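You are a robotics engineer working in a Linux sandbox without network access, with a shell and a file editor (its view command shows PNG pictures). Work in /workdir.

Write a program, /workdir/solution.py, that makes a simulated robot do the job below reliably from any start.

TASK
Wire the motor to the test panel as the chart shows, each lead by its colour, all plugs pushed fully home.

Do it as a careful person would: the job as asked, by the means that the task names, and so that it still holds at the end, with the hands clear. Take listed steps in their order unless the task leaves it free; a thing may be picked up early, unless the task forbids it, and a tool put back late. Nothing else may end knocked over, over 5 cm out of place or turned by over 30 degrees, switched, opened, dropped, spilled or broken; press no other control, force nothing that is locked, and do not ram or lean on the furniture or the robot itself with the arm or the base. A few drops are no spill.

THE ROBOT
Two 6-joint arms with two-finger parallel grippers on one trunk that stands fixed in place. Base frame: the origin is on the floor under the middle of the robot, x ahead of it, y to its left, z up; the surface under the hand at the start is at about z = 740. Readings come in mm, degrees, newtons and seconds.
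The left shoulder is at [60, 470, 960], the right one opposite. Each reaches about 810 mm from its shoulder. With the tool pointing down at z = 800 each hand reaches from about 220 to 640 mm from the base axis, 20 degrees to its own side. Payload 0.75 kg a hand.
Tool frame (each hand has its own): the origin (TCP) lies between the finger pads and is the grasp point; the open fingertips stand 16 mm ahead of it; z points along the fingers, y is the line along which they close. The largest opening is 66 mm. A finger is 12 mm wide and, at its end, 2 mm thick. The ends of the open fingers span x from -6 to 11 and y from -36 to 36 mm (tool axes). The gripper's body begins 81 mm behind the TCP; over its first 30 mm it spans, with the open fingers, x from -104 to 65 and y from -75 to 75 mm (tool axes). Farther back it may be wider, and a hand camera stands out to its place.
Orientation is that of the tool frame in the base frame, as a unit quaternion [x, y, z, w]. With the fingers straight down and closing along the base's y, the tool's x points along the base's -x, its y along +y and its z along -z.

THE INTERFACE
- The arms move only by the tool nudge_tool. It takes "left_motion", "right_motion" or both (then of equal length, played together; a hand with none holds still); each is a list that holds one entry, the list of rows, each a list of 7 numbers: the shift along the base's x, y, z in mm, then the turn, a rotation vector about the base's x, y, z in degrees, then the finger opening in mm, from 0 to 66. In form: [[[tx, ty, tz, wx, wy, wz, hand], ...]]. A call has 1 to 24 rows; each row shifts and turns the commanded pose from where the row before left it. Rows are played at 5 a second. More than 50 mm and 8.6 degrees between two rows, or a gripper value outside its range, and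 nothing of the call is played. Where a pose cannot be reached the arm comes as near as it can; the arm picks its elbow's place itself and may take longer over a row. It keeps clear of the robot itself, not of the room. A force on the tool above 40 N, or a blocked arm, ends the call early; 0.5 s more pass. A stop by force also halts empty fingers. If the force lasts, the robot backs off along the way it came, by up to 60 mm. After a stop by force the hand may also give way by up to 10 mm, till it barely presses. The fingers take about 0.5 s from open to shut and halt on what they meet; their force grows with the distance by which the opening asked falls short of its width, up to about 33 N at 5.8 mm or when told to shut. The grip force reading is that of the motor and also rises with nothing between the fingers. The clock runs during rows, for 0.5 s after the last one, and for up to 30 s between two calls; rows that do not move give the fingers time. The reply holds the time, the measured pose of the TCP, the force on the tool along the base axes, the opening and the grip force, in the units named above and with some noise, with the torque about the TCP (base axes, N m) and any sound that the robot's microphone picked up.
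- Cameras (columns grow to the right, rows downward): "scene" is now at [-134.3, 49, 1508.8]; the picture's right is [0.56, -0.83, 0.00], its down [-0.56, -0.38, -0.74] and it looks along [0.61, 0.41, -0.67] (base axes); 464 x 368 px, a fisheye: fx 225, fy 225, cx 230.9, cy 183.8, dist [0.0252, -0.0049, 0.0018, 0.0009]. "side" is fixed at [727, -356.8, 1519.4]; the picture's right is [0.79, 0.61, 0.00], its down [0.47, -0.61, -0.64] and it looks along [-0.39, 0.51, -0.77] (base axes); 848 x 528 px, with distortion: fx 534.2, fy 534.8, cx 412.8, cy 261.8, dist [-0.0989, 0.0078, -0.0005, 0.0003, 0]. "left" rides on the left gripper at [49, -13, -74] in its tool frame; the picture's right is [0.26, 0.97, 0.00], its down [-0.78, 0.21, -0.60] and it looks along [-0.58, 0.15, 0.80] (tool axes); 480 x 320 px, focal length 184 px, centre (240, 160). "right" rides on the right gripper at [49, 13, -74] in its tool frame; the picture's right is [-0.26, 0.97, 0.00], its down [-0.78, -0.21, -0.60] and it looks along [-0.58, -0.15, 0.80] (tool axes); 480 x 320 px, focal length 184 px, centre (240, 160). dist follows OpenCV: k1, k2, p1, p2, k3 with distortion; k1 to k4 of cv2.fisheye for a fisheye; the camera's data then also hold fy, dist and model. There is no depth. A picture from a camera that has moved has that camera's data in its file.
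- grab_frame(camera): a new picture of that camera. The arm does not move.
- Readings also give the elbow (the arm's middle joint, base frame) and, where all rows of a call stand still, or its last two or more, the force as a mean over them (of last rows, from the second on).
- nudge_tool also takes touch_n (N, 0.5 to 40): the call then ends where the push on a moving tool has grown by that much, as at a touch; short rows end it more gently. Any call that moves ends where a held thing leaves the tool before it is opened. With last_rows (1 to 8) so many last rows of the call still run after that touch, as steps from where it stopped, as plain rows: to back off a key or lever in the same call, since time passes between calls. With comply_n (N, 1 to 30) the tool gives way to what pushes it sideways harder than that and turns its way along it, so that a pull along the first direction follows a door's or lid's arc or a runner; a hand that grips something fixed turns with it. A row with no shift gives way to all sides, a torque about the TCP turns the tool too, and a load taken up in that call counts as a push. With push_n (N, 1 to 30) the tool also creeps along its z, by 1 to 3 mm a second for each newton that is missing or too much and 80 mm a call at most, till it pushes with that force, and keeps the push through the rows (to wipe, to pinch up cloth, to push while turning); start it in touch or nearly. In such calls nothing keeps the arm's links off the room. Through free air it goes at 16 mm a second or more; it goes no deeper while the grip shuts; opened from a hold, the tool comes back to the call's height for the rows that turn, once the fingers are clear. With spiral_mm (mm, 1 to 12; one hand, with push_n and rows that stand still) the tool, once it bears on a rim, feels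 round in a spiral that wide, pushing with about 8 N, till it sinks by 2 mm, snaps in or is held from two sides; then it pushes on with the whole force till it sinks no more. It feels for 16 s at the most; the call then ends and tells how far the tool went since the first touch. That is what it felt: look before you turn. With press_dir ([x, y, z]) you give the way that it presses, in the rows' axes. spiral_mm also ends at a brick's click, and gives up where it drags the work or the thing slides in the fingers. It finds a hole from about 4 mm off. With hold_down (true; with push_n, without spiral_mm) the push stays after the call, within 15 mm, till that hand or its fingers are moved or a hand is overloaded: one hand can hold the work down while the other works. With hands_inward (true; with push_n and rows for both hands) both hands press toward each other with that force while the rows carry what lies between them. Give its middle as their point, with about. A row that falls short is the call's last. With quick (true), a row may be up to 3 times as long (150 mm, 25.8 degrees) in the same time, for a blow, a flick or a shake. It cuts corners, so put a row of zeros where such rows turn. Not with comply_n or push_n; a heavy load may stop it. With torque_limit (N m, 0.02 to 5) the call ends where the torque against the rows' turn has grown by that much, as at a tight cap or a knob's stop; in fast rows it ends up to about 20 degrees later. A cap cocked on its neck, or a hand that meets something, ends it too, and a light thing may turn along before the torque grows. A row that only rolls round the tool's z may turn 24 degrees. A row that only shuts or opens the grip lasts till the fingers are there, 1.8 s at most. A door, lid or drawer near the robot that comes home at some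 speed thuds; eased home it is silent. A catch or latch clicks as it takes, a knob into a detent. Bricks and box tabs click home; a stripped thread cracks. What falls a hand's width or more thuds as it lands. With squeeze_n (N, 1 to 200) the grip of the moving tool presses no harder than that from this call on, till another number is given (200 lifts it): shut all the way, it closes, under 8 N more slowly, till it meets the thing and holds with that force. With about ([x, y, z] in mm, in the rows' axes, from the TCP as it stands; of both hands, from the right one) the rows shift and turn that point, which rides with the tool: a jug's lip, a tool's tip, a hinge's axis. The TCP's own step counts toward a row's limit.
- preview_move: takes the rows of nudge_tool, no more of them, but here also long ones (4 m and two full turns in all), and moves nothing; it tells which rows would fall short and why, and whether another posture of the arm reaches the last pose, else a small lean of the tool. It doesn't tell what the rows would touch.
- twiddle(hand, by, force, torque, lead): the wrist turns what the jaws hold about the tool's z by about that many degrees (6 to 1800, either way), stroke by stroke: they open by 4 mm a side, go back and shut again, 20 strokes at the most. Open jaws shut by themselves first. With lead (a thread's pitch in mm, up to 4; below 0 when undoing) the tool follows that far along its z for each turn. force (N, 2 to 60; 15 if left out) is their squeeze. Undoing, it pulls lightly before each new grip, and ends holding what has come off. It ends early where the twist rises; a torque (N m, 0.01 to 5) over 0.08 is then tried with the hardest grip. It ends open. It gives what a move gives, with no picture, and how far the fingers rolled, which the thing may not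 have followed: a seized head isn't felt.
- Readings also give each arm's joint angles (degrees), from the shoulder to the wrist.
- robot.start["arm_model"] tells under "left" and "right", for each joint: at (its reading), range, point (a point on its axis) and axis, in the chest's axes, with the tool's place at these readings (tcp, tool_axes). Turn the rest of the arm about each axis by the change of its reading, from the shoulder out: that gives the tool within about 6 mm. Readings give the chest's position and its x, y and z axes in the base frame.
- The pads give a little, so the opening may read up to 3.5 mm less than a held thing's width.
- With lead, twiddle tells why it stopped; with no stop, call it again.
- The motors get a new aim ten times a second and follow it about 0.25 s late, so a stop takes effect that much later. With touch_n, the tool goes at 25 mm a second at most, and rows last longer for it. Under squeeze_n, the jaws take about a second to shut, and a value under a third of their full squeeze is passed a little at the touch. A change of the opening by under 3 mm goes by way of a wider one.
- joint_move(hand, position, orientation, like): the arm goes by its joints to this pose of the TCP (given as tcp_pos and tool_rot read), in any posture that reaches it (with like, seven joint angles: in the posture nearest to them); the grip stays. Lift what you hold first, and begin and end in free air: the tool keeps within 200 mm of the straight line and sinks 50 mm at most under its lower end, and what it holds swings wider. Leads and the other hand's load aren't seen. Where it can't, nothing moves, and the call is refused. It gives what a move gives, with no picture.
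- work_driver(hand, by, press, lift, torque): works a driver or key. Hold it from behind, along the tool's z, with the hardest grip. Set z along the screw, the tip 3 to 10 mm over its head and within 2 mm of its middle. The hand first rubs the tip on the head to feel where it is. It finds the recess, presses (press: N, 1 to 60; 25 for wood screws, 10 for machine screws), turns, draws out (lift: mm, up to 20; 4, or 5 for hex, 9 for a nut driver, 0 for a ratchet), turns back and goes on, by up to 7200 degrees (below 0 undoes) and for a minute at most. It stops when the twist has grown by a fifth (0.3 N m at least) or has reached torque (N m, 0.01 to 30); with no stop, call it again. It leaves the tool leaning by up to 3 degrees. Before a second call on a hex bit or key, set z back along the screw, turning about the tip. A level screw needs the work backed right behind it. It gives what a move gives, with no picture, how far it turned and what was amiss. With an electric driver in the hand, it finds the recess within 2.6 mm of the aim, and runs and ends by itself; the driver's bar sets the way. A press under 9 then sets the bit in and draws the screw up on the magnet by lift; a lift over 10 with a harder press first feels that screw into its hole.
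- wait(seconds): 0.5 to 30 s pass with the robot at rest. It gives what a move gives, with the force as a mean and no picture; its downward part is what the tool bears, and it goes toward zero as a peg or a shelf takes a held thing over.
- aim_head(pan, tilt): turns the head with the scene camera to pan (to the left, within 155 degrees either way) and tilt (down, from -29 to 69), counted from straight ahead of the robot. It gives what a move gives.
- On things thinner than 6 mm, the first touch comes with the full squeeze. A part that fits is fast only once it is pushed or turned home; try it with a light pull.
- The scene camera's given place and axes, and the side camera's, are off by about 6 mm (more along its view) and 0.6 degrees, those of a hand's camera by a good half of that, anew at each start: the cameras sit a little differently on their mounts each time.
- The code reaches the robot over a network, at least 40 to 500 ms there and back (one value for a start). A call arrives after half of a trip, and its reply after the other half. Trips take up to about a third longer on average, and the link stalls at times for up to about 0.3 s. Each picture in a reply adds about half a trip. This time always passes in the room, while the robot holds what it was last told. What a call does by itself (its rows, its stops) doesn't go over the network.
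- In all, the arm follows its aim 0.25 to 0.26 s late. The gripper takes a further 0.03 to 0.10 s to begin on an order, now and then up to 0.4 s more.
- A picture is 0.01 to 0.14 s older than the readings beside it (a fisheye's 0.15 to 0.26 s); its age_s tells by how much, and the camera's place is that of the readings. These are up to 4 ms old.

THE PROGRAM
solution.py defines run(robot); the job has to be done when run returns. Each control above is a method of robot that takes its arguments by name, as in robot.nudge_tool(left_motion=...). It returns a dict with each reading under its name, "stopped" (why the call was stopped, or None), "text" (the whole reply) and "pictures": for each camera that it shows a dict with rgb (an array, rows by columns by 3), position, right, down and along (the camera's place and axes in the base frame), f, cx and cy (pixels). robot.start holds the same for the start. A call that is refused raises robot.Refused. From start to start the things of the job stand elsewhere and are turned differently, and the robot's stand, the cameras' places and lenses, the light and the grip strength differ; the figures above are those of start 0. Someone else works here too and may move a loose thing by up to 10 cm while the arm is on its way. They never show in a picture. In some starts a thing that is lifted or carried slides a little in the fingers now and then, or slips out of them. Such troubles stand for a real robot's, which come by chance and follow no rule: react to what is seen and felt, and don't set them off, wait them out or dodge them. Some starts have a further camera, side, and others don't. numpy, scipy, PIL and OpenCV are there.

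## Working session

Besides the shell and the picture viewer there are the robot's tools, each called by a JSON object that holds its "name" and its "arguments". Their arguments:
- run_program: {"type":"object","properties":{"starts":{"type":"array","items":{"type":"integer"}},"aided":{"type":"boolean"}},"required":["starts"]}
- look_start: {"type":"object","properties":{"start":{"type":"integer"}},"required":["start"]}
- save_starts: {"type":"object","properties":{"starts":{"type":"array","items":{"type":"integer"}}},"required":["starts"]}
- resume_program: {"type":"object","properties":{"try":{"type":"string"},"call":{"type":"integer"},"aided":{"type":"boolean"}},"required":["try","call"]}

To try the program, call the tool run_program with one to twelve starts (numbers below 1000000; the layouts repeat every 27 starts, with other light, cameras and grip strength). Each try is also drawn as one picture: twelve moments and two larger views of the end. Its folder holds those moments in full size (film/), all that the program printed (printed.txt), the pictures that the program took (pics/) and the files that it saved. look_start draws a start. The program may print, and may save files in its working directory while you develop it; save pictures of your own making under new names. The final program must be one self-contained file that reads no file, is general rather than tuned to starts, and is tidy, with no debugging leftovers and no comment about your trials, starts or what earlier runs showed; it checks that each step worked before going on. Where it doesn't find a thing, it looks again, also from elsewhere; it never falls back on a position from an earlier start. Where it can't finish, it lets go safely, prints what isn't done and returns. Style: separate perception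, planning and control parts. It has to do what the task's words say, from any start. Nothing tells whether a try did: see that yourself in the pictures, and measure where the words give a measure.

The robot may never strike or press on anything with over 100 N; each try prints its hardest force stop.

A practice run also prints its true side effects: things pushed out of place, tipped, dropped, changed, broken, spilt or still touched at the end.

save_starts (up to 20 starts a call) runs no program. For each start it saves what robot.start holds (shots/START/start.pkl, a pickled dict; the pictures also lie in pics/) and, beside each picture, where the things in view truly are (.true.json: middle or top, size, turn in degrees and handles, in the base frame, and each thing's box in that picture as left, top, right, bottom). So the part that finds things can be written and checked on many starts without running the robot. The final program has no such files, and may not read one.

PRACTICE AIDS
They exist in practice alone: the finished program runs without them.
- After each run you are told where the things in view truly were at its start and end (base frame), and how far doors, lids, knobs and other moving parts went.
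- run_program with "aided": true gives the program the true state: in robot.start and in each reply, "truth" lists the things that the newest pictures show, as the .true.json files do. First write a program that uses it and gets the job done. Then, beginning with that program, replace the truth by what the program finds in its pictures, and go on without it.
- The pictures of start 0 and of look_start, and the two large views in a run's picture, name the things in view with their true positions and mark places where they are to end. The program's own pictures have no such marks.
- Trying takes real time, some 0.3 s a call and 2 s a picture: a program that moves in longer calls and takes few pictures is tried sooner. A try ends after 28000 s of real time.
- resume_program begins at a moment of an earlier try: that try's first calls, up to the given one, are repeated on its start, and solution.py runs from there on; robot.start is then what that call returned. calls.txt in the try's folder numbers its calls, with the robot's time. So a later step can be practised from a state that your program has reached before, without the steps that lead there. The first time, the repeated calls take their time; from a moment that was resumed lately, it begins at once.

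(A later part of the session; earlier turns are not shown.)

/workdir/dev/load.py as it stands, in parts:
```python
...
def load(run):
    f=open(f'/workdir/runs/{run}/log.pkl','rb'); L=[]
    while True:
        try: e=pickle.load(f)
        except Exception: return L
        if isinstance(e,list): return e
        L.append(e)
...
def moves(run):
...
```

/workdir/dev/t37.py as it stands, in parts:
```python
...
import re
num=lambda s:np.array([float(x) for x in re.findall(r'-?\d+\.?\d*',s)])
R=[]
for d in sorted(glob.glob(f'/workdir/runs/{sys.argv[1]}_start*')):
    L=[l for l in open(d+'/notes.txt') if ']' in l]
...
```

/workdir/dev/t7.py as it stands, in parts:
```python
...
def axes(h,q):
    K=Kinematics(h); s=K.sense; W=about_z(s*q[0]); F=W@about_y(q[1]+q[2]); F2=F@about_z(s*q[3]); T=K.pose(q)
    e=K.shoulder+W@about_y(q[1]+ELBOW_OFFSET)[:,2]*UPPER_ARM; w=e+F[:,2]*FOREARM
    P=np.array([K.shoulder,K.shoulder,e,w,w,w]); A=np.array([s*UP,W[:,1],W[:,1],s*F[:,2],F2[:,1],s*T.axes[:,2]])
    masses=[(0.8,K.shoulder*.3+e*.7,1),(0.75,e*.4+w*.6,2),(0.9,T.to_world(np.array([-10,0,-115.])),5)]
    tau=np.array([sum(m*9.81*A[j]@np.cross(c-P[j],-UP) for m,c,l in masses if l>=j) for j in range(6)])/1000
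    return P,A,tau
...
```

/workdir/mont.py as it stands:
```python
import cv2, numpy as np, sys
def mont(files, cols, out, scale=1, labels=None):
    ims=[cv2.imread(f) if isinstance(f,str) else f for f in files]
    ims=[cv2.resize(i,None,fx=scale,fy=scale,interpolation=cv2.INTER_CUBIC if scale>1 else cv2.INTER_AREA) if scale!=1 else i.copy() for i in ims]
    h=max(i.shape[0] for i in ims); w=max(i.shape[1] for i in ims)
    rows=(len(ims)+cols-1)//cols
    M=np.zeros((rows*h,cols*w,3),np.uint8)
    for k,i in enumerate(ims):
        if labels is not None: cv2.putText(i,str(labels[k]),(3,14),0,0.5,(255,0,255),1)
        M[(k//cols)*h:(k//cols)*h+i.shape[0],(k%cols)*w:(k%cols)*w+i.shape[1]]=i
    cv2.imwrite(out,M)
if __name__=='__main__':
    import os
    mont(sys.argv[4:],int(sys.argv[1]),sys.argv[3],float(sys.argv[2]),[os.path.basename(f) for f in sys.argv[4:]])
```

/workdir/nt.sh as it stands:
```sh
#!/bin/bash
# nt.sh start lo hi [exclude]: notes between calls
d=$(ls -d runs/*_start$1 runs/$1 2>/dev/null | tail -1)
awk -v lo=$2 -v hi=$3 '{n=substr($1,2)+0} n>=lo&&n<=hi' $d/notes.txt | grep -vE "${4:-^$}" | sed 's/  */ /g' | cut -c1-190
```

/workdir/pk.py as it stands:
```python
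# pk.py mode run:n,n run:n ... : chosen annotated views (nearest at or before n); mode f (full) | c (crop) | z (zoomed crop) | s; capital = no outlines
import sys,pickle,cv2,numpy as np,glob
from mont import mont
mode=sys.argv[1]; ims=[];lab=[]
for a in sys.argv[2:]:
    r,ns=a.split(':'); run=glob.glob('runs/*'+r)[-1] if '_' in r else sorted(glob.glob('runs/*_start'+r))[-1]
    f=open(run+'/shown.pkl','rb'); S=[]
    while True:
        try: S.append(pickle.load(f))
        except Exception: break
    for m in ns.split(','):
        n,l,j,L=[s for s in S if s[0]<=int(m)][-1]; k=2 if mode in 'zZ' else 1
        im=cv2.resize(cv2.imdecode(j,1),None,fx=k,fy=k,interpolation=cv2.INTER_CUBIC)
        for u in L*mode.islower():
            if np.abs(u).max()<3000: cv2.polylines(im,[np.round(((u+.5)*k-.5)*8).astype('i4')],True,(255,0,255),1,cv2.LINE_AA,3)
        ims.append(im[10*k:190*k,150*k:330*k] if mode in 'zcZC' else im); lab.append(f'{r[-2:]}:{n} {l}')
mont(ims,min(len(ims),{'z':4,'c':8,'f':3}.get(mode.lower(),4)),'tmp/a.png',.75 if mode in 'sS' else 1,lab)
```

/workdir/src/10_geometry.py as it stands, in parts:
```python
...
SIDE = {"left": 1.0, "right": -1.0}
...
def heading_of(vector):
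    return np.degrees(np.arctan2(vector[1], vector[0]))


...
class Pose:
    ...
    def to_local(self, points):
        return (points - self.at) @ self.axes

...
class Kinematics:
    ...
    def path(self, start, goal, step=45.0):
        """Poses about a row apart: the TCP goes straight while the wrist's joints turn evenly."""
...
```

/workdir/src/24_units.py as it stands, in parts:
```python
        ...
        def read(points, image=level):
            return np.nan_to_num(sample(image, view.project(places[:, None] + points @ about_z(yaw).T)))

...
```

```bash
cd /workdir && ls runs/015_start11/film; python3 pk.py f 015_start11:224,420,427; python3 - <<'EOF'
exec(open('/workdir/dev/load.py').read())
for m in moves('015_start11')[-10:]:
    r=m['r']; T=[(t['centre'],t.get('tilt')) for t in r['truth'] if t['name'] in('blue plug',) and t['centre'][1]>0]
    print(m['i'],m['pose'].at,m['sent'].at-m['pose'].at,'hd %.0f'%heading_of(m['pose'].axes[:,0]),m['qi'].round(0),r['left_force'],r['left_width'],T)
EOF
cat runs/015_start*/notes.txt | grep -A1 "None snap" | grep move | sed 's/.*true//' | tr -d '[]' | awk '{print $3}' | sort | uniq -c
```

```text
00_0s.png
01_17s.png
02_57s.png
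03_81s.png
04_118s.png
05_173s.png
06_217s.png
07_310s.png
08_385s.png
09_483s.png
10_664s.png
11_705s.png
425 [519.4  50.5 855.9] [ 4.83 -0.74 -2.32] hd 173 [ 55.  47.  72. -64.  48.  92.] [1.1, -2.1, 2.0] 26.1 [([560.0, 50.0, 800.0], 1)]
426 [519.3  53.6 841.9] [ 1.48 -2.66 -2.24] hd 171 [ 55.  48.  73. -65.  47.  92.] [2.2, -1.9, 3.0] 26.1 [([560.0, 50.0, 800.0], 1)]
428 [518.2  53.7 840.3] [ 2.58 -2.76 -0.64] hd 171 [ 55.  48.  73. -64.  47.  91.] [-1.2, 1.0, 2.6] 21.1 [([560.0, 50.0, 800.0], 1)]
429 [555.2  49.8 818.8] [ 7.84 -2.74  1.43] hd 173 [ 51.  54.  64. -62.  44.  88.] [-9.2, 9.1, 4.9] 21.4 [([561.0, 50.0, 800.0], 3)]
430 [555.8  49.9 818.7] [ 8.88 -1.24  2.3 ] hd 174 [ 51.  54.  64. -62.  44.  88.] [-10.1, 11.1, 5.1] 21.4 [([561.0, 50.0, 800.0], 3)]
431 [560.8  55.8 821. ] [0. 0. 0.] hd 174 [ 51.  55.  64. -63.  45.  89.] [-7.6, 13.5, 0.3] 12.9 [([563.0, 54.0, 796.0], 11)]
432 [560.6  55.6 821.3] [ 0.2  0.2 -0.3] hd 174 [ 51.  54.  64. -63.  45.  89.] [-4.8, 6.0, 1.5] 12.9 [([562.0, 54.0, 796.0], 10)]
433 [558.   52.  821.3] [ 2.8  3.8 -0.3] hd 174 [ 51.  55.  63. -63.  45.  88.] [-2.4, 1.5, 0.8] 21.8 [([562.0, 54.0, 796.0], 11)]
434 [516.7  50.2 841.8] [ 1.96  4.56 14.54] hd 172 [ 55.  48.  73. -63.  47.  91.] [6.9, -8.7, -4.1] 21.8 [([562.0, 54.0, 796.0], 11)]
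435 [ 327.9  515.1 1008.5] [-3.33 12.02 -9.29] hd 177 [ -9. -14. 115.  -0.  81. -12.] [6.6, 1.0, 2.0] 21.8 [([562.0, 54.0, 796.0], 11)]
     59 795.
     34 796.
      6 797.
```

View /workdir/tmp/a.png

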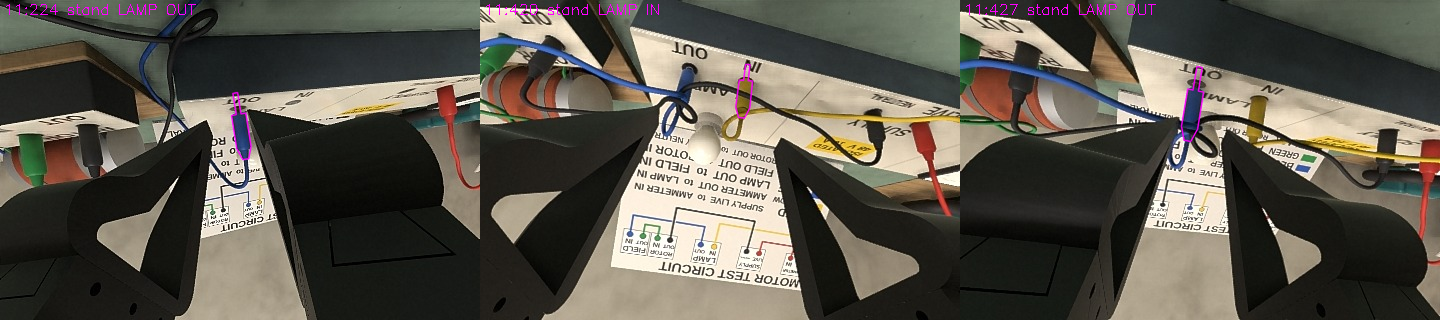

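```bash
cd /workdir && cat > dev/t40.py <<'EOF'
# seating: told force at the snap, and the state before it
exec(open('/workdir/dev/load.py').read())
import re
num=lambda s:np.array([float(x) for x in re.findall(r'-?\d+\.?\d*',s)])
R=[];st=0;n=0
for d in sorted(glob.glob(f'/workdir/runs/{sys.argv[1]}_start*')):
    L=[l[l.index(']')+1:].strip() for l in open(d+'/notes.txt') if ']' in l]
    st+=sum('stir' in l for l in L); n+=sum(l.startswith('RIM') for l in L)
    for i,l in enumerate(L):
        if 'None snap' in l and L[i-1].startswith('move') and L[i+1].startswith('move'):
            a,b=num(L[i-1]),num(L[i+1]); R.append((b[3],a[3],a[9],a[12],a[13],b[12],-b[6],-a[6]))
R=np.array(R); print('stirs',st,'rims',n)
print('told',np.percentile(R[:,0],[0,10,25,50,75,90,100]),'Fz before',np.percentile(R[:,2],[0,10,25,50,75,90,100]))
for t in range(7): print('tilt',t,np.sort(R[R[:,4]==t,0]).round(0))
print('z before',np.unique(R[:,3],return_counts=True)); print('depth after+z',(R[:,6]+R[:,5]).mean(),(R[:,6]+R[:,5]).std(),'before',(R[:,7]+R[:,3]).mean(),(R[:,7]+R[:,3]).std()); print(R[R[:,5]>796])
EOF
python3 dev/t40.py 015; for d in runs/015_start*; do echo == $d; grep -E "PICK|  pick|MISSED|FAILED|hold w|RIM" $d/notes.txt | awk '/PICK/{p=$0;h="";k=""} /  pick/{k=$0} /hold w/{h=$0} /MISSED|FAILED|RIM/{sub(/.*PICK/,"",p); sub(/\[.*/,"",p); sub(/.*pick/,"",k); sub(/moved.*/,"",k); sub(/.*slant/,"",h); sub(/true.*/,"",h); print $1,$3,p,"|",k,"|",h}' | tr -d "'" | sed 's/  */ /g'; done
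```

```text
stirs 20 rims 0
told [ 5.8   8.6   9.22 10.4  12.07 14.1  21.7 ] Fz before [ 6.1   8.57  9.2  10.1  11.7  13.2  21.6 ]
tilt 0 [ 6.  9. 10. 10. 10. 11. 11. 12. 12.]
tilt 1 [ 7.  8.  8.  8.  9.  9.  9.  9.  9.  9.  9.  9.  9.  9.  9.  9.  9.  9.  9.  9. 10. 10. 10. 10. 10. 10. 10. 10. 10. 10. 11. 11. 11. 11. 12.]
tilt 2 [ 9.  9.  9.  9.  9.  9. 10. 10. 10. 10. 10. 10. 11. 11. 11. 11. 11. 11. 11. 11. 12. 12. 12. 12. 12. 12. 12. 12. 13. 13. 13. 14.]
tilt 3 [ 8.  9. 10. 10. 10. 12. 12. 13. 13. 13. 14. 14. 14. 14. 15. 15. 15. 20.]
tilt 4 [14. 16.]
tilt 5 [21. 22.]
tilt 6 []
z before (array([797., 798., 799., 800., 801., 802.]), array([22,  7, 21, 31, 11,  6]))
depth after+z 813.6734693877551 0.544836807697566 before 813.676530612245 0.5197725209672849
[[  8.2   3.    7.3 802.    3.  797.   17.5  12.2]
 [ 10.4   5.5   9.6 802.    3.  797.   17.3  11.7]
 [  9.    4.9  10.1 800.    1.  797.   17.1  13.6]
 [ 15.2  17.   14.6 797.    3.  797.   16.9  16.1]
 [ 11.1   9.   11.2 799.    2.  797.   17.2  14.8]]
== runs/015_start10
[320 FAILED yellow AMMETER OUT (left, body, 105, 0, 0, (6, 6)) 5.5 | (body, 105, 0, 0, (6, 6)) 5.5 | 103.8->102.1 along 0.2 across -0.1 sc 0.55 
== runs/015_start11
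[106 FAILED green ROTOR IN (right, pin, 90, 0, 0, (6, 6)) 5.5 | (pin, 90, 0, 0, (6, 6)) 5.5 | 
[249 FAILED blue FIELD IN (left, body, 90, 0, 0, (6, 6)) 5.5 | (pin, 90, 0, 0, (6, 6)) 5.5 | 
[328 MISSED black SUPPLY NEUTRAL (right, body, 90, 0, 0, (6, 6)) 5.5 | (pin, 90, 0, 0, (6, 6)) 5.5 | 
[349 FAILED black SUPPLY NEUTRAL (right, pin, 90, 22, 0, (6, 6)) 4.5 | (pin, 90, 22, 0, (6, 6)) 4.5 | 
== runs/015_start12
[229 FAILED blue FIELD IN (left, body, 90, 12, 0, (6, 6)) 4.0 | (pin, 90, 12, 0, (6, 6)) 5.0 | 
[305 FAILED black SUPPLY NEUTRAL (right, body, 75, 0, 0, (6, 6)) 5.5 | (body, 75, 0, 0, (6, 6)) 5.5 | 74.4->74.3 along 0.0 across -0.9 sc 0.61 
== runs/015_start13
[291 MISSED black SUPPLY NEUTRAL (right, body, 120, 0, 0, (6, 6)) 5.5 | (neck, 90, 0, 0, (6, 6)) 7.0 | 
[302 MISSED black SUPPLY NEUTRAL (right, pin, 115, 0, 0, (6, 6)) 5.5 | (neck, 90, 0, 0, (6, 6)) 7.0 | 
[309 MISSED black SUPPLY NEUTRAL (right, body, 105, 0, 0, (6, 6)) 5.5 | (neck, 90, 0, 0, (6, 6)) 7.0 | 
[316 MISSED black SUPPLY NEUTRAL (right, neck, 90, 0, 0, (6, 6)) 5.5 | (neck, 90, 0, 0, (6, 6)) 7.0 | 
[338 FAILED black SUPPLY NEUTRAL (right, pin, 115, 12, 0, (6, 6)) 5.0 | (neck, 90, 12, 0, (6, 6)) 7.0 | 
[385 MISSED yellow AMMETER OUT (left, body, 62, 0, -24, (3, 3)) 5.5 | (body, 62, 0, -24, (3, 3)) 5.5 | 
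== runs/015_start14
[77 FAILED red AMMETER IN (left, body, 120, 0, 0, (6, 6)) 5.5 | (body, 120, 0, 0, (6, 6)) 5.5 | 120.8->118.3 along 0.5 across 2.2 sc 0.62 
[252 FAILED blue FIELD IN (left, pin, 115, -30, 0, (6, 6)) 4.5 | (pin, 115, -30, 0, (6, 6)) 4.5 | 
== runs/015_start15
[232 FAILED blue FIELD IN (left, body, 90, 0, 0, (6, 6)) 5.5 | (body, 90, 0, 0, (6, 6)) 5.5 | 89.8->90.1 along -0.0 across 0.2 sc 0.60 
[328 FAILED black SUPPLY NEUTRAL (right, body, 75, 0, 0, (6, 6)) 5.5 | (body, 75, 0, 0, (6, 6)) 5.5 | 74.9->73.8 along -0.4 across 0.3 sc 0.56 
== runs/015_start16
[284 FAILED black SUPPLY NEUTRAL (right, body, 75, 0, 0, (6, 6)) 5.5 | (body, 75, 0, 0, (6, 6)) 5.5 | 74.7->74.2 along 0.7 across -0.0 sc 0.54 
== runs/015_start17
== runs/015_start8
[73 MISSED red AMMETER IN (left, pin, 90, -12, 0, (6, 6)) 5.0 | (body, 90, -12, 0, (1, 6)) 4.0 | 
[97 FAILED red AMMETER IN (left, body, 105, -12, 0, (6, 6)) 7.0 | (body, 105, -12, 0, (6, 6)) 5.5 | 98.5->99.0 along 1.4 across -1.5 sc 0.65 
[116 FAILED red AMMETER IN (left, body, 105, 0, 0, (6, 6)) 5.5 | (body, 105, 0, 0, (6, 6)) 5.5 | 105.3->103.5 along 0.7 across 1.0 sc 0.69 
[383 FAILED yellow AMMETER OUT (left, body, 140, 0, 0, (6, 6)) 5.5 | (body, 140, 0, 0, (6, 6)) 6.0 | 137.7->136.9 along -0.3 across 0.4 sc 0.40 
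== runs/015_start9
[296 FAILED black SUPPLY NEUTRAL (right, body, 75, 0, 0, (6, 6)) 5.5 | (body, 75, 0, 0, (6, 6)) 5.5 | 74.3->74.0 along 0.8 across -0.1 sc 0.60 
```

```bash
cd /workdir && ./nt.sh 015_start13 279 302 'fit|arrive|trim' | cut -c1-150; python3 pk.py f 015_start13:277,285,327 015_start8:62,68 015_start13:379
```

```text
[280 451s] PUSHED left yellow LAMP IN True
[281 451s] standing LAMP IN rise -0.1 tilt 0 sc 0.67 true [460. 100. 795.] 0
[281 451s] HOME yellow LAMP IN
[283 456s] black [ 364.3 -125.9 746. ] hd -168 dip -0 sc 0.56 bu 0.00 room 20 20 true [ 359. -127. 750.] tilt 72 err [ 0.4 0. -4. ]
[283 456s] PICK black SUPPLY NEUTRAL ('right', 'body', 120, 0, 0, (6, 6)) 5.5 [ 364.3 -125.9 746. ]
[287 467s] black [ 365.2 -129.1 750.7] hd -170 dip 7 sc 0.51 bu 0.00 room 20 20 true [ 359. -127. 750.] tilt 72 err [ 1.3 -3. 0.1]
[287 467s] pick ('body', 105, 0, 0, (6, 6)) 7.0 moved 5.5 twist 8.8
[289 470s] black [ 362.2 -129.5 751. ] hd -169 dip 18 sc 0.48 bu 0.00 room 8 8 true [ 359. -127. 750.] tilt 72 err [-1.4 -3.4 -0.5]
[289 470s] pick ('neck', 90, 0, 0, (6, 6)) 7.0 moved 22.6 twist 4.1
[291 473s] black none [(array([459., -42., 795.]), 0), (array([ 359., -127., 750.]), 72)]
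[291 473s] MISSED black
[293 477s] black [ 363.5 -130.6 746. ] hd -171 dip -0 sc 0.71 bu 0.00 room 20 20 true [ 359. -127. 750.] tilt 72 err [-0.5 -4.5 -4. ]
[293 477s] PICK black SUPPLY NEUTRAL ('right', 'pin', 115, 0, 0, (6, 6)) 5.5 [ 363.5 -130.6 746. ]
[296 484s] black [ 362.3 -129.9 750.2] hd -169 dip 17 sc 0.63 bu 0.00 room 20 20 true [ 359. -127. 750.] tilt 72 err [-1.4 -3.8 -1.3]
[296 484s] pick ('body', 90, 0, 0, (6, 6)) 7.0 moved 28.7 twist 7.8
[300 488s] black [ 361.4 -129.8 751.1] hd -169 dip 18 sc 0.52 bu 0.00 room 8 8 true [ 359. -127. 750.] tilt 72 err [-2.3 -3.7 -0.4]
[300 488s] pick ('neck', 90, 0, 0, (6, 6)) 7.0 moved 22.4 twist 0.4
[302 491s] black none [(array([459., -42., 795.]), 0), (array([ 359., -127., 750.]), 72)]
[302 491s] MISSED black
```

View /workdir/tmp/a.png

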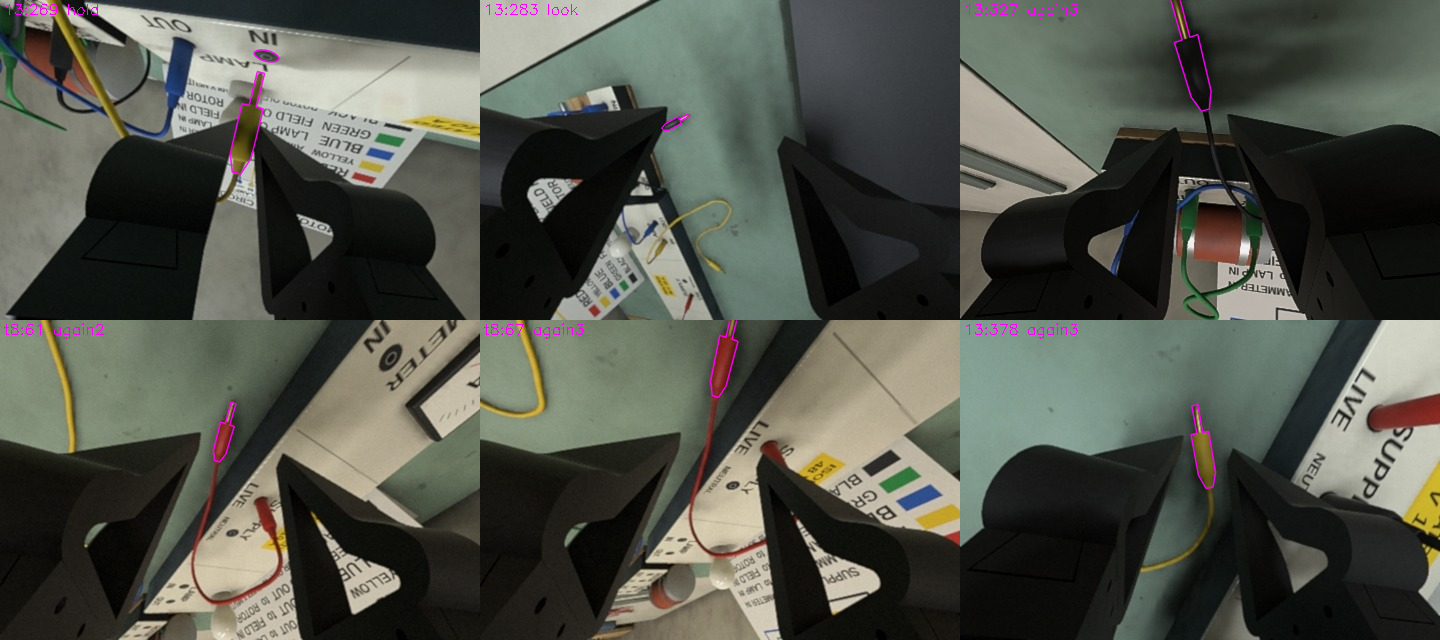

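```bash
cd /workdir && ./nt.sh 015_start8 56 118 'fit|arrive|trim|feel|insert' | cut -c1-140; ./nt.sh 015_start13 376 396 'fit|arrive' | cut -c1-140
```

```text
[56 87s] red none [(array([510., 104., 748.]), 77), (array([560., 75., 795.]), 1)]
[58 89s] red [510.6 89.9 746. ] hd 108 dip -0 sc 0.70 bu 0.00 room 8 20 true [510. 104. 748.] tilt 77 err [-0.9 -9.3 -2. ]
[58 89s] PICK red AMMETER IN ('left', 'pin', 90, -12, 0, (6, 6)) 5.0 [510.6 89.9 746. ]
[61 97s] red [510.5 88.4 746. ] hd 105 dip -0 sc 0.70 bu 0.00 room 8 20 true [510. 104. 748.] tilt 77 err [ -0.8 -10.8 -2. ]
[61 97s] pick ('pin', 90, -12, 0, (6, 6)) 5.0 moved 1.4 twist 2.4
[63 101s] red [510.1 88.7 747.6] hd 103 dip 11 sc 0.71 bu 0.00 room 8 8 true [510. 104. 748.] tilt 77 err [ -1. -10.6 -1.4]
[63 101s] pick ('neck', 90, -12, 0, (6, 6)) 7.0 moved 45.6 twist 11.5
[67 108s] red [509.4 90.4 746. ] hd 106 dip -0 sc 0.72 bu 0.00 room 8 20 true [510. 104. 748.] tilt 77 err [-2. -8.8 -2. ]
[67 108s] pick ('pin', 90, -12, 0, (6, 6)) 5.0 moved 47.8 twist 11.7
[71 114s] red [510.4 88.2 746. ] hd 105 dip -0 sc 0.70 bu 0.00 room 8 20 true [510. 104. 748.] tilt 77 err [ -0.9 -11. -2. ]
[71 114s] pick ('pin', 90, -12, 0, (6, 6)) 5.0 moved 2.5 twist 0.8
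[73 118s] red [510. 88.6 747.6] hd 103 dip 11 sc 0.71 bu 0.00 room 8 20 true [510. 104. 748.] tilt 77 err [ -1.1 -10.6 -1.3]
[73 118s] pick ('body', 90, -12, 0, (1, 6)) 4.0 moved 22.5 twist 11.0
[73 118s] MISSED red
[75 124s] red [509.3 91.2 747.3] hd 104 dip 11 sc 0.76 bu 0.00 room 20 20 true [510. 104. 748.] tilt 77 err [-2. -8. -1.7]
[77 127s] red [509. 89.6 750. ] hd 104 dip 8 sc 0.70 bu 0.00 room 20 20 true [510. 104. 748.] tilt 77 err [-2.3 -9.6 1.3]
[77 127s] PICK red AMMETER IN ('left', 'body', 105, -12, 0, (6, 6)) 7.0 [509. 89.6 750. ]
[80 133s] red [509.3 89.6 749. ] hd 104 dip 7 sc 0.71 bu 0.00 room 20 20 true [510. 104. 748.] tilt 77 err [-1.9 -9.6 0.4]
[80 133s] pick ('body', 105, -12, 0, (6, 6)) 6.5 moved 0.6 twist 0.8
[82 137s] red [508.9 90. 748.6] hd 104 dip 14 sc 0.72 bu 0.00 room 20 20 true [510. 104. 748.] tilt 77 err [-2.3 -9.3 -0.6]
[82 137s] pick ('body', 105, -12, 0, (6, 6)) 5.5 moved 2.1 twist 6.8
[87 143s] down [-0.5 0.3 -0.4] F [-7.7 5. 6.6]
[89 145s] shut 10.9 F [-1.5 1. 0.5] middle [ 2.5 -0.3 11.6]
[91 146s] hold w 10.9 tip [36.3 0.2 5.1] slant 98.5->99.0 along 1.4 across -1.5 sc 0.65 true [503. 109. 772.] tilt 78 err [-1.4 -8.2 1.8]
[91 146s] put down (array([458.5, 160. , 746.4]), np.float64(42.74198726238853))
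[97 156s] FAILED red AMMETER IN
[99 158s] red [482.7 102.2 746. ] hd 104 dip -0 sc 0.71 bu 0.00 room 20 20 true [483. 117. 746.] tilt 90 err [ -1.5 -10. 0. ]
[99 158s] PICK red AMMETER IN ('left', 'body', 105, 0, 0, (6, 6)) 5.5 [482.7 102.2 746. ]
[102 166s] red [481.8 103. 746. ] hd 103 dip -0 sc 0.69 bu 0.00 room 20 20 true [483. 117. 746.] tilt 90 err [-2.3 -9.1 0. ]
[102 166s] pick ('body', 105, 0, 0, (6, 6)) 5.5 moved 1.2 twist 1.1
[104 170s] red [481.6 102.2 746. ] hd 103 dip -0 sc 0.69 bu 0.00 room 20 20 true [483. 117. 746.] tilt 90 err [ -2.6 -10. 0. ]
[104 170s] pick ('body', 105, 0, 0, (6, 6)) 5.5 moved 0.9 twist 0.3
[106 174s] down [ 2.6 -0.6 -1.2] F [-2.8 3.1 6.9]
[108 176s] shut 10.9 F [ 2.3 -2.5 -0.7] middle [ 0.5 2.6 12.2]
[110 178s] hold w 10.9 tip [33.2 -0. 4.3] slant 105.3->103.5 along 0.7 across 1.0 sc 0.69 true [476. 119. 771.] tilt 91 err [-0.7 -9.2 0.9]
[110 178s] put down (array([458.4, 160. , 746. ]), np.float64(43.294285132625006))
[116 188s] FAILED red AMMETER IN
[118 191s] red [463.4 135.4 746. ] hd 103 dip -0 sc 0.73 bu 0.00 room 20 20 true [464. 150. 746.] tilt 90 err [-1.7 -9.7 0. ]
[118 191s] PICK red AMMETER IN ('left', 'body', 62, -12, -12, (6, 6)) 4.0 [463.4 135.4 746. ]
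[376 616s] yellow [388.5 219.7 746. ] hd 128 dip -0 sc 0.70 bu 0.00 room 20 20 true [391. 223. 746.] tilt 90 err [-5.6 0.6 0. ]
[376 616s] pick ('body', 62, 0, -24, (6, 6)) 5.5 moved 2.6 twist 0.5
[378 619s] yellow [388.7 219.8 746. ] hd 128 dip -0 sc 0.73 bu 0.00 room 9 8 true [391. 222. 746.] tilt 90 err [-5.4 1.8 0. ]
[378 619s] pick ('body', 62, 0, -24, (3, 3)) 5.5 moved 0.2 twist 0.3
[379 622s] trim was [ 2.8 -1.2 -6.6] now [-1.4 0. -0.8] True
[380 624s] feel 19.8 of 20.8: behind 10.0 [-9.6 7.8 17.4]
[380 624s] down [ -0.8 1. -11. ] F [-9.6 7.8 17.4]
[382 625s] shut 0.0 F [-2.4 1.6 0.6] middle [-0.4 0.1 24.8]
[385 629s] MISSED yellow
[387 632s] yellow [388.4 216.4 746. ] hd 125 dip -0 sc 0.67 bu 0.00 room 20 20 true [390. 221. 746.] tilt 90 err [-4.5 -0.5 0. ]
[387 632s] PICK yellow AMMETER OUT ('left', 'body', 62, -22, 24, (6, 6)) 3.5 [388.4 216.4 746. ]
[390 639s] yellow [387.6 216.6 746. ] hd 125 dip -0 sc 0.72 bu 0.00 room 20 20 true [390. 221. 746.] tilt 90 err [-5.3 -0.4 0. ]
[390 639s] pick ('body', 62, -22, 24, (6, 6)) 3.5 moved 0.7 twist 0.4
[392 643s] yellow [387. 217.3 746. ] hd 125 dip -0 sc 0.73 bu 0.00 room 9 8 true [390. 221. 746.] tilt 90 err [-5.9 0.4 0. ]
[392 643s] pick ('body', 62, -22, 24, (3, 3)) 3.5 moved 1.0 twist 0.1
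[393 647s] trim was [ 3. 1.6 -6.1] now [ 0.1 -0.5 -0.3] True
[394 648s] feel 19.1 of 20.1: behind 1.6 [ 0.9 -2.4 6.2]
[395 649s] feel 21.6 of 20.1: behind 4.0 [ 0.7 -3.7 10.4]
[396 651s] down [-2.1 -4.4 -2.7] F [-3.5 3.7 15.9]
```

```bash
cd /workdir && cat > dev/t41.py <<'EOF'
# troubles: things that jump while no hand is near, and plugs that shift in the fingers
exec(open('/workdir/dev/load.py').read())
import os
for d in sorted(glob.glob(f'/workdir/runs/{sys.argv[1]}_start*')):
    run=os.path.basename(d); last={}; held=None; out=[]; st={}
    for i,(n,k,r) in enumerate(load(run)):
        st.update({a:b for a,b in r.items() if a!='pictures'})
        if not r.get('truth') or n=='grab_frame': continue
        hs=[h for h in SIDE if 1<st[h+'_width']<13]; low=min(st[h+'_tcp_pos'][2] for h in SIDE)
        now={}
        for t in r['truth']:
            if 'lead' not in t['name']: now.setdefault(t['name'],[]).append(np.array(t['centre']))
        for name,cs in now.items():
            if name in last and len(last[name][0])>=(2 if 'plug' in name or 'sock' in name else 1):
                j=max(min(np.linalg.norm(c-o) for o in last[name][0]) for c in cs)
                if j>6 and not hs and not last[name][1] and i-last[name][2]<4 or j>3 and 'plug' not in name: out.append('jump %s %d@%d z%d'%(name,j,i,low))
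            last[name]=(cs,hs,i)
        if hs:
            h=hs[0]; p=Pose(np.array(st[h+'_tcp_pos']),Rotation.from_quat(st[h+'_tool_rot']).as_matrix())
            c=min((p.to_local(c) for nm,cs in now.items() if 'plug' in nm for c in cs),key=np.linalg.norm)
            held=c
    L=[l for l in open(d+'/notes.txt') if 'hold w' in l or 'shut' in l]
    import re
    for a,b in zip(L,L[1:]):
        if 'hold w' in a and 'hold w' in b:
            m=re.search(r'slant (\S+)->(\S+) along (\S+) across (\S+)',b); s0,s1,al,ac=map(float,m.groups())
            if abs(s1-s0)>7 or abs(al)>2 or abs(ac)>3.5: out.append('slide%s %s'%(b.split()[0],m.group(0)))
    print(run,out)
EOF
python3 dev/t41.py 015; python3 dev/t41.py 014
```

```text
015_start10 ['jump yellow plug 8@321 z933']
015_start11 ['jump blue plug 15@249 z778', 'jump blue plug 7@250 z1007']
015_start12 ['jump black plug 7@230 z1007', 'jump black plug 6@305 z780', 'jump black plug 27@306 z1003', 'slide[356 slant 53.9->60.0 along -1.0 across -6.9']
015_start13 ['jump black plug 18@338 z782']
015_start14 ['jump red plug 28@77 z786', 'jump red plug 42@78 z926', 'jump green plug 8@138 z842']
015_start15 ['jump black plug 29@328 z782', 'jump black plug 33@329 z1006']
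015_start16 ['jump black plug 6@284 z782']
015_start17 []
015_start8 ['jump red plug 26@97 z774', 'jump red plug 35@98 z932', 'jump red plug 7@116 z773', 'jump red plug 18@117 z931']
015_start9 []
014_start0 ['jump red plug 10@64 z763', 'jump red plug 10@89 z790', 'jump red plug 36@90 z933', 'jump blue plug 15@186 z831', 'jump blue plug 12@188 z1003', 'slide[165 slant 56.8->62.8 along -0.0 across -3.6', 'slide[167 slant 62.8->57.5 along -0.2 across 3.8']
014_start1 ['jump blue plug 6@306 z761', 'jump blue plug 7@307 z789', 'jump blue plug 7@322 z762']
014_start2 ['jump black plug 27@288 z787', 'jump blue plug 9@414 z794', 'jump blue plug 14@415 z931']
014_start3 ['jump yellow plug 8@334 z780', 'jump yellow plug 18@335 z1003']
014_start4 ['jump blue plug 10@337 z798', 'jump blue plug 17@368 z787', 'jump blue plug 31@369 z927', 'slide[229 slant 52.3->44.6 along -0.6 across 2.2']
014_start5 ['jump blue plug 7@216 z787', 'jump blue plug 9@487 z796', 'jump blue plug 17@518 z792', 'jump blue plug 83@519 z926', 'jump blue plug 99@521 z991', 'slide[71 slant 52.3->59.6 along 0.4 across -2.0', 'slide[271 slant 61.2->55.0 along -0.2 across 4.0', 'slide[310 slant 44.2->56.5 along -0.6 across -5.9']
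014_start6 ['jump green plug 13@114 z829', 'jump black plug 10@235 z779', 'jump black plug 18@236 z925', 'jump black plug 6@458 z756', 'jump blue plug 24@468 z785', 'jump blue plug 15@469 z1004', 'jump blue plug 44@529 z787', 'jump black plug 20@639 z979', 'slide[153 slant 57.6->50.1 along -0.3 across 4.7']
014_start7 ['slide[265 slant 61.7->55.6 along -0.2 across 3.8']
```

```bash
cd /workdir && ls && wc -l src/* && cat build.sh && cat src/42_insertion.py src/40_arm.py
```

```text
__pycache__
bak
build.sh
dev
ev.sh
mont.py
nt.sh
pics
pk.py
runs
sh.py
shots
solution.py
src
start0
tmp
v.sh
  226 src/10_geometry.py
   52 src/20_view.py
   70 src/21_edges.py
   88 src/22_hand.py
  162 src/24_units.py
  293 src/26_plugs.py
   82 src/28_bench.py
  299 src/30_planning.py
  147 src/40_arm.py
   93 src/42_insertion.py
  425 src/50_task.py
 1937 total
#!/bin/bash
# build.sh [sim-time limit] [extra dev file]: dev build with logging wrapper
cat src/*.py $2 dev/wrap.py > solution.py; echo "LIMIT = ${1:-1200}" >> solution.py; python3 -m py_compile solution.py && wc -l solution.py


NEAR_SIDE = np.array([0.8, 0.0])        # the slanted hand urges a pin ahead as it presses, so it aims a little short


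@dataclass
class Insertion:
    """A plug in the hand and in line with a socket, whose mouth is given as the arm reckons it."""
    arm: Arm
    hold: Plug
    mouth: np.ndarray
    heading: float

    def __post_init__(self):
        self.idle, self.heard = self.arm.force[2], len(self.arm.sounds)

    @property
    def offset(self):
        """Of the pin's tip from the mouth: towards the heading, across it, and up."""
        return (self.arm.pose.to_world(self.hold.tip) - self.mouth) @ about_z(self.heading)

    @property
    def depth(self):
        return -self.offset[2]

    @property
    def sunk(self):
        """Whether the hand has gone farther than the plug can have."""
        return self.depth > min(PIN_LENGTH + 7, self.hold.tip @ self.hold.axis - (FINGER_TIP @ self.hold.axis).max() - 1)

    @property
    def snapped(self):
        return self.arm.sounds[self.heard:][-1:] == ["snap"]

    def move(self, aside, depth, force=0.0, stir=0.0):
        tip = self.mouth + about_z(self.heading) @ [*aside, -depth]
        free = self.arm.ease(upright_pose(self.hold, tip, self.heading), self.hold.tip, force, stir)
        note('   move', np.array([*aside, depth, force]), 'at', self.offset, 'F', self.arm.force @ about_z(self.heading), true_near(self.mouth), 'stir' * bool(stir))  # dev
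        return free

    def enter(self, aside):
        """Lowers the pin lightly onto the socket, and stirs it if it stands on the rim; true if it slides in."""
        aside = aside + NEAR_SIDE
        if not self.move(aside, -4):
            return False
        self.idle = (self.idle + self.arm.force[2]) / 2
        aim = aside - 0.4 * (self.offset[:2] - aside)
        for depth, force, stir in ((3, 0, 0), (7, 1, 0), (7, 2, 0.75), (7, 4, 1.1)):
            if not self.move(aim, depth, force, stir) or self.depth < -3:
                return False
            if self.depth > 4.2:
                return True
            aim = aim - 0.4 * np.clip(self.offset[:2] - aside, -1.5, 1.5)
        return False

    def seat(self):
        """Pushes the plug on, harder step by step and always in line, and rocks it if it binds; true once it snaps."""
        rocking, bias = [(1.5, 0), (-1.5, 0), (0, 1.5), (0, -1.5), (0, 0)], np.zeros(2)
        for _ in range(16):
            if self.snapped or self.sunk or not rocking:
                break
            pressure = max(0.0, self.arm.force[2] - self.idle)
            bias = np.clip(bias - 0.4 * self.offset[:2], -3, 3)
            depth = self.depth + (4 if self.depth < 8 else 2.5)
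            if not self.move(bias + (rocking.pop() if pressure > 15 else 0), depth, min(pressure + 3, 22)):
                break
        self.arm.relax()
        return self.snapped

    def regrip(self, depth):
        """Takes the plug anew, free of strain, as it stands by itself at a depth; true if it is there."""
        self.arm.grip(21)
        self.hold = make_hold(slant_of(self.hold))
        self.move((0, 0), depth)
        self.move(-0.5 * self.offset[:2], depth)
        self.arm.grip(0)
        self.hold = Plug(self.mouth - UP * depth, -UP).placed(self.arm.pose.inverse())
        note('REGRIP', '', self.arm.width, self.hold.tip, true_near(self.mouth))  # dev
        return self.arm.holds()

    def drive_home(self):
        """Seats a plug that has entered, in a new grip if it jams; true once it snaps."""
        if not self.seat() and self.depth > 10 and not self.sunk and self.regrip(min(self.depth, PIN_LENGTH - 2)):
            self.seat()
        return self.snapped

    def withdraw(self):
        """Draws the pin back in line, harder step by step; true once it is clear of the socket."""
        for force in (2, 4, 7, 10, 14, 18, 18):
            self.move((0, 0), min(self.depth, PIN_LENGTH) - 8, -force)
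            if self.depth < -4:
                return True
        return False


# ======================================================================================
# Control: one arm
# ======================================================================================

# In degrees for each joint: how far friction makes it trail its command, and a swing that frees it.
FRICTION = np.array([0.17, 1.1, 0.44, 0.25, 0.28, 0.27])
FREEING_SWING = np.array([1.3, 3.8, 2.6, 2.0, 2.0, 2.0])
STIFFNESS = np.array([1.0, 4.0, 3.6, 1.4, 2.3, 0.5])        # N m for each degree
SWING_PARTS = (1, 1, 0.55, 0.28, 0.12, 0.04, 0)
STIR_PARTS = (0.6, 0.8, 1, 1, 1, 1, 1, 1, 0.8, 0.7, 0.6, 0.5, 0.3, 0)
PAD_GIVE = 1.5


class Arm:
    """Moves one hand.  Its poses are true ones: the errors of the readings are allowed for."""

    def __init__(self, robot, hand, errors):
        self.robot, self.hand, self.errors = robot, hand, errors
        self.kinematics = KINEMATICS[hand]
        self._read(robot.start)
        self.sent, self.opening = self.reading, float(np.clip(self.width, 0, 66))
        self.way = np.ones(6)
        self.sounds = []

    def _read(self, reply):
        self.reading = Pose(np.array(reply[self.hand + "_tcp_pos"], float),
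                            Rotation.from_quat(reply[self.hand + "_tool_rot"]).as_matrix())
        self.force = np.array(reply[self.hand + "_force"], float)
        self.width = reply[self.hand + "_width"]

    @property
    def pose(self):
        return self.errors.true_pose(self.reading)

    @property
    def command(self):
        """Where the hand was last told to be, which the soft joints only roughly follow."""
        return self.errors.true_pose(self.sent)

    def holds(self, part="body"):
        """Whether the shut fingers stand about as far apart as that part of a plug is thick."""
        return self.opening == 0 and self.width > 1 and abs(self.width + PAD_GIVE - 2 * PARTS[part][1]) < 3

    def picture(self):
        view = HandView(self.robot.grab_frame(camera=self.hand)["pictures"][self.hand], self.hand, self.width)
        self.reading = view.reading
        return view

    def play(self, poses, opening=None, **options):
        """Commands the poses one after the other, five a second; false if the move was stopped."""
        self.opening = self.opening if opening is None else float(opening)
        poses, rows = [self.errors.reading_of(pose) for pose in poses], []
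        for before, after in zip([self.sent] + poses, poses):
            step = before.step_to(after)
            count = int(max(np.linalg.norm(step[:3]) / 49.5, np.linalg.norm(step[3:]) / 8.5)) + 1
            rows += [[*map(float, step / count), self.opening]] * count
        while rows:
            reply = self.robot.nudge_tool(**{self.hand + "_motion": [rows[:24]]}, **options)
            self._read(reply)
            self.sounds += re.findall("snap|pop", str(reply.get("heard")))
            if reply["stopped"] or any("out of reach" in key for key in reply):
                self.sent = self.reading
                return False
            for row in rows[:24]:
                self.sent = Pose(self.sent.at + row[:3], turn(row[3:6]) @ self.sent.axes)
            rows = rows[24:]
        return True

    def shift(self, by, step=25.0, **options):
        start, count = self.command, int(np.linalg.norm(by) / step + 0.999) or 1
        return self.play([start.shifted(by * part) for part in np.arange(1, count + 1) / count], **options)

    def grip(self, opening):
        return self.play([self.command], opening)

    def travel(self, goals, step=45.0, **options):
        poses = [self.command]
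        for goal in goals:
            if np.abs(poses[-1].step_to(goal)).max() > 0.5:
                poses += self.kinematics.path(poses[-1], goal, step)
        return self.play(poses[1:] or poses, **options)

    def arrive(self, goal, onward, **options):
        """Brings the hand itself to the goal, each joint turning the way it has to go on along onward.

        What it then misses the goal by is put down to the command, so that the next arrival is closer.
        """
        joints = self.kinematics.joints(goal)
        self.way = np.where(self.kinematics.joints(goal.shifted(onward)) >= joints - 1e-4, 1.0, -1.0)
        swings = [self.kinematics.pose(joints + self.way * (FRICTION - FREEING_SWING * part)) for part in SWING_PARTS]
        if not self.play(self.kinematics.path(self.command, swings[0], 30) + swings[1:], **options):
            return False
        missed = self.errors.reading_of(goal).step_to(self.reading)
        note('   arrive', missed)  # dev
        self.sent = Pose(self.sent.at + np.clip(missed[:3], -12, 12), turn(np.clip(missed[3:], -2, 2)) @ self.sent.axes)
        return True

    def trim(self, point, target, onward, tolerance):
        """After arrive, brings a point of the tool onto the line that runs along onward through the target.

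        Where a joint has gone too far the arm swings back and comes again, so that its friction stays as it was.
        """
        for gain in (0.9, 0.7, 0.5):
            pose = self.pose
            miss, joints = target - pose.to_world(point), self.kinematics.joints(pose)
            if np.linalg.norm(miss - onward * (miss @ onward)) < tolerance:
                break
            miss = gain * (miss - onward * np.clip(miss @ onward, -2, 0))
            errors = [self.kinematics.joints_with_wrist(pose.at + miss + onward * ahead, joints[3:]) - joints
                      for ahead in (0, -1.5, 1.5)]
            error = min(errors, key=lambda turns: (turns * self.way < -0.05).any())
            aim, overshot = self.kinematics.joints(self.command) + error, (error * self.way < -0.05).any()
            back = self.way * FREEING_SWING * [1, 1, 1, 0, 0, 0]
            poses = [aim - back * part for part in SWING_PARTS] if overshot else [aim - error / 2, aim]
            if not self.play([self.kinematics.pose(joints) for joints in poses]):
                break
            note('   trim was', miss / gain, 'now', target - self.pose.to_world(point), overshot)  # dev

    def feel_along(self, way, distance, beyond):
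        """After arrive, goes on by about a distance, and by up to beyond more; true if the hand met something."""
        start, told = self.pose.at, 0.0
        for goal in np.arange(distance - 1, distance + beyond + 1, 2.5):
            free, told = self.shift(way * (goal - told), step=5), goal
            note('   feel %.1f of %.1f: behind %.1f' % (told, distance, told - (self.pose.at - start) @ way), self.force)  # dev
            if told - (self.pose.at - start) @ way > 2.2 or not free:
                return True
        return False

    def ease(self, goal, point, force=0.0, stir=0.0):
        """After arrive, a short move that ends with a point of the tool pressing down with a force.

        Each joint is told its angle at the goal, what its friction takes if it has to turn, and its share of the
        force.  With stir, the wrist then circles by so many degrees.
        """
        joints = self.kinematics.joints(goal)
        urge = np.clip((joints - self.kinematics.joints(self.pose)) / 0.22, -1, 1)
        drops = [goal.to_world(point)[2] - self.kinematics.pose(joints + nudge).to_world(point)[2] for nudge in np.eye(6)]
        aim = self.kinematics.pose(joints + FRICTION * urge + force * np.degrees(drops) / 1000 / STIFFNESS)
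        circles = [aim.turned(turn(aim.axes @ about_z(60 * step)[:, 0] * stir * size), aim.to_world(-UP * HAND_LENGTH))
                   for step, size in enumerate(STIR_PARTS)]
        return self.play(self.kinematics.path(self.command, aim, 3.0) + (circles if stir else []))

    def relax(self):
        """Takes the command back to where the hand is, so that it presses no more."""
        return self.play([self.pose])
```

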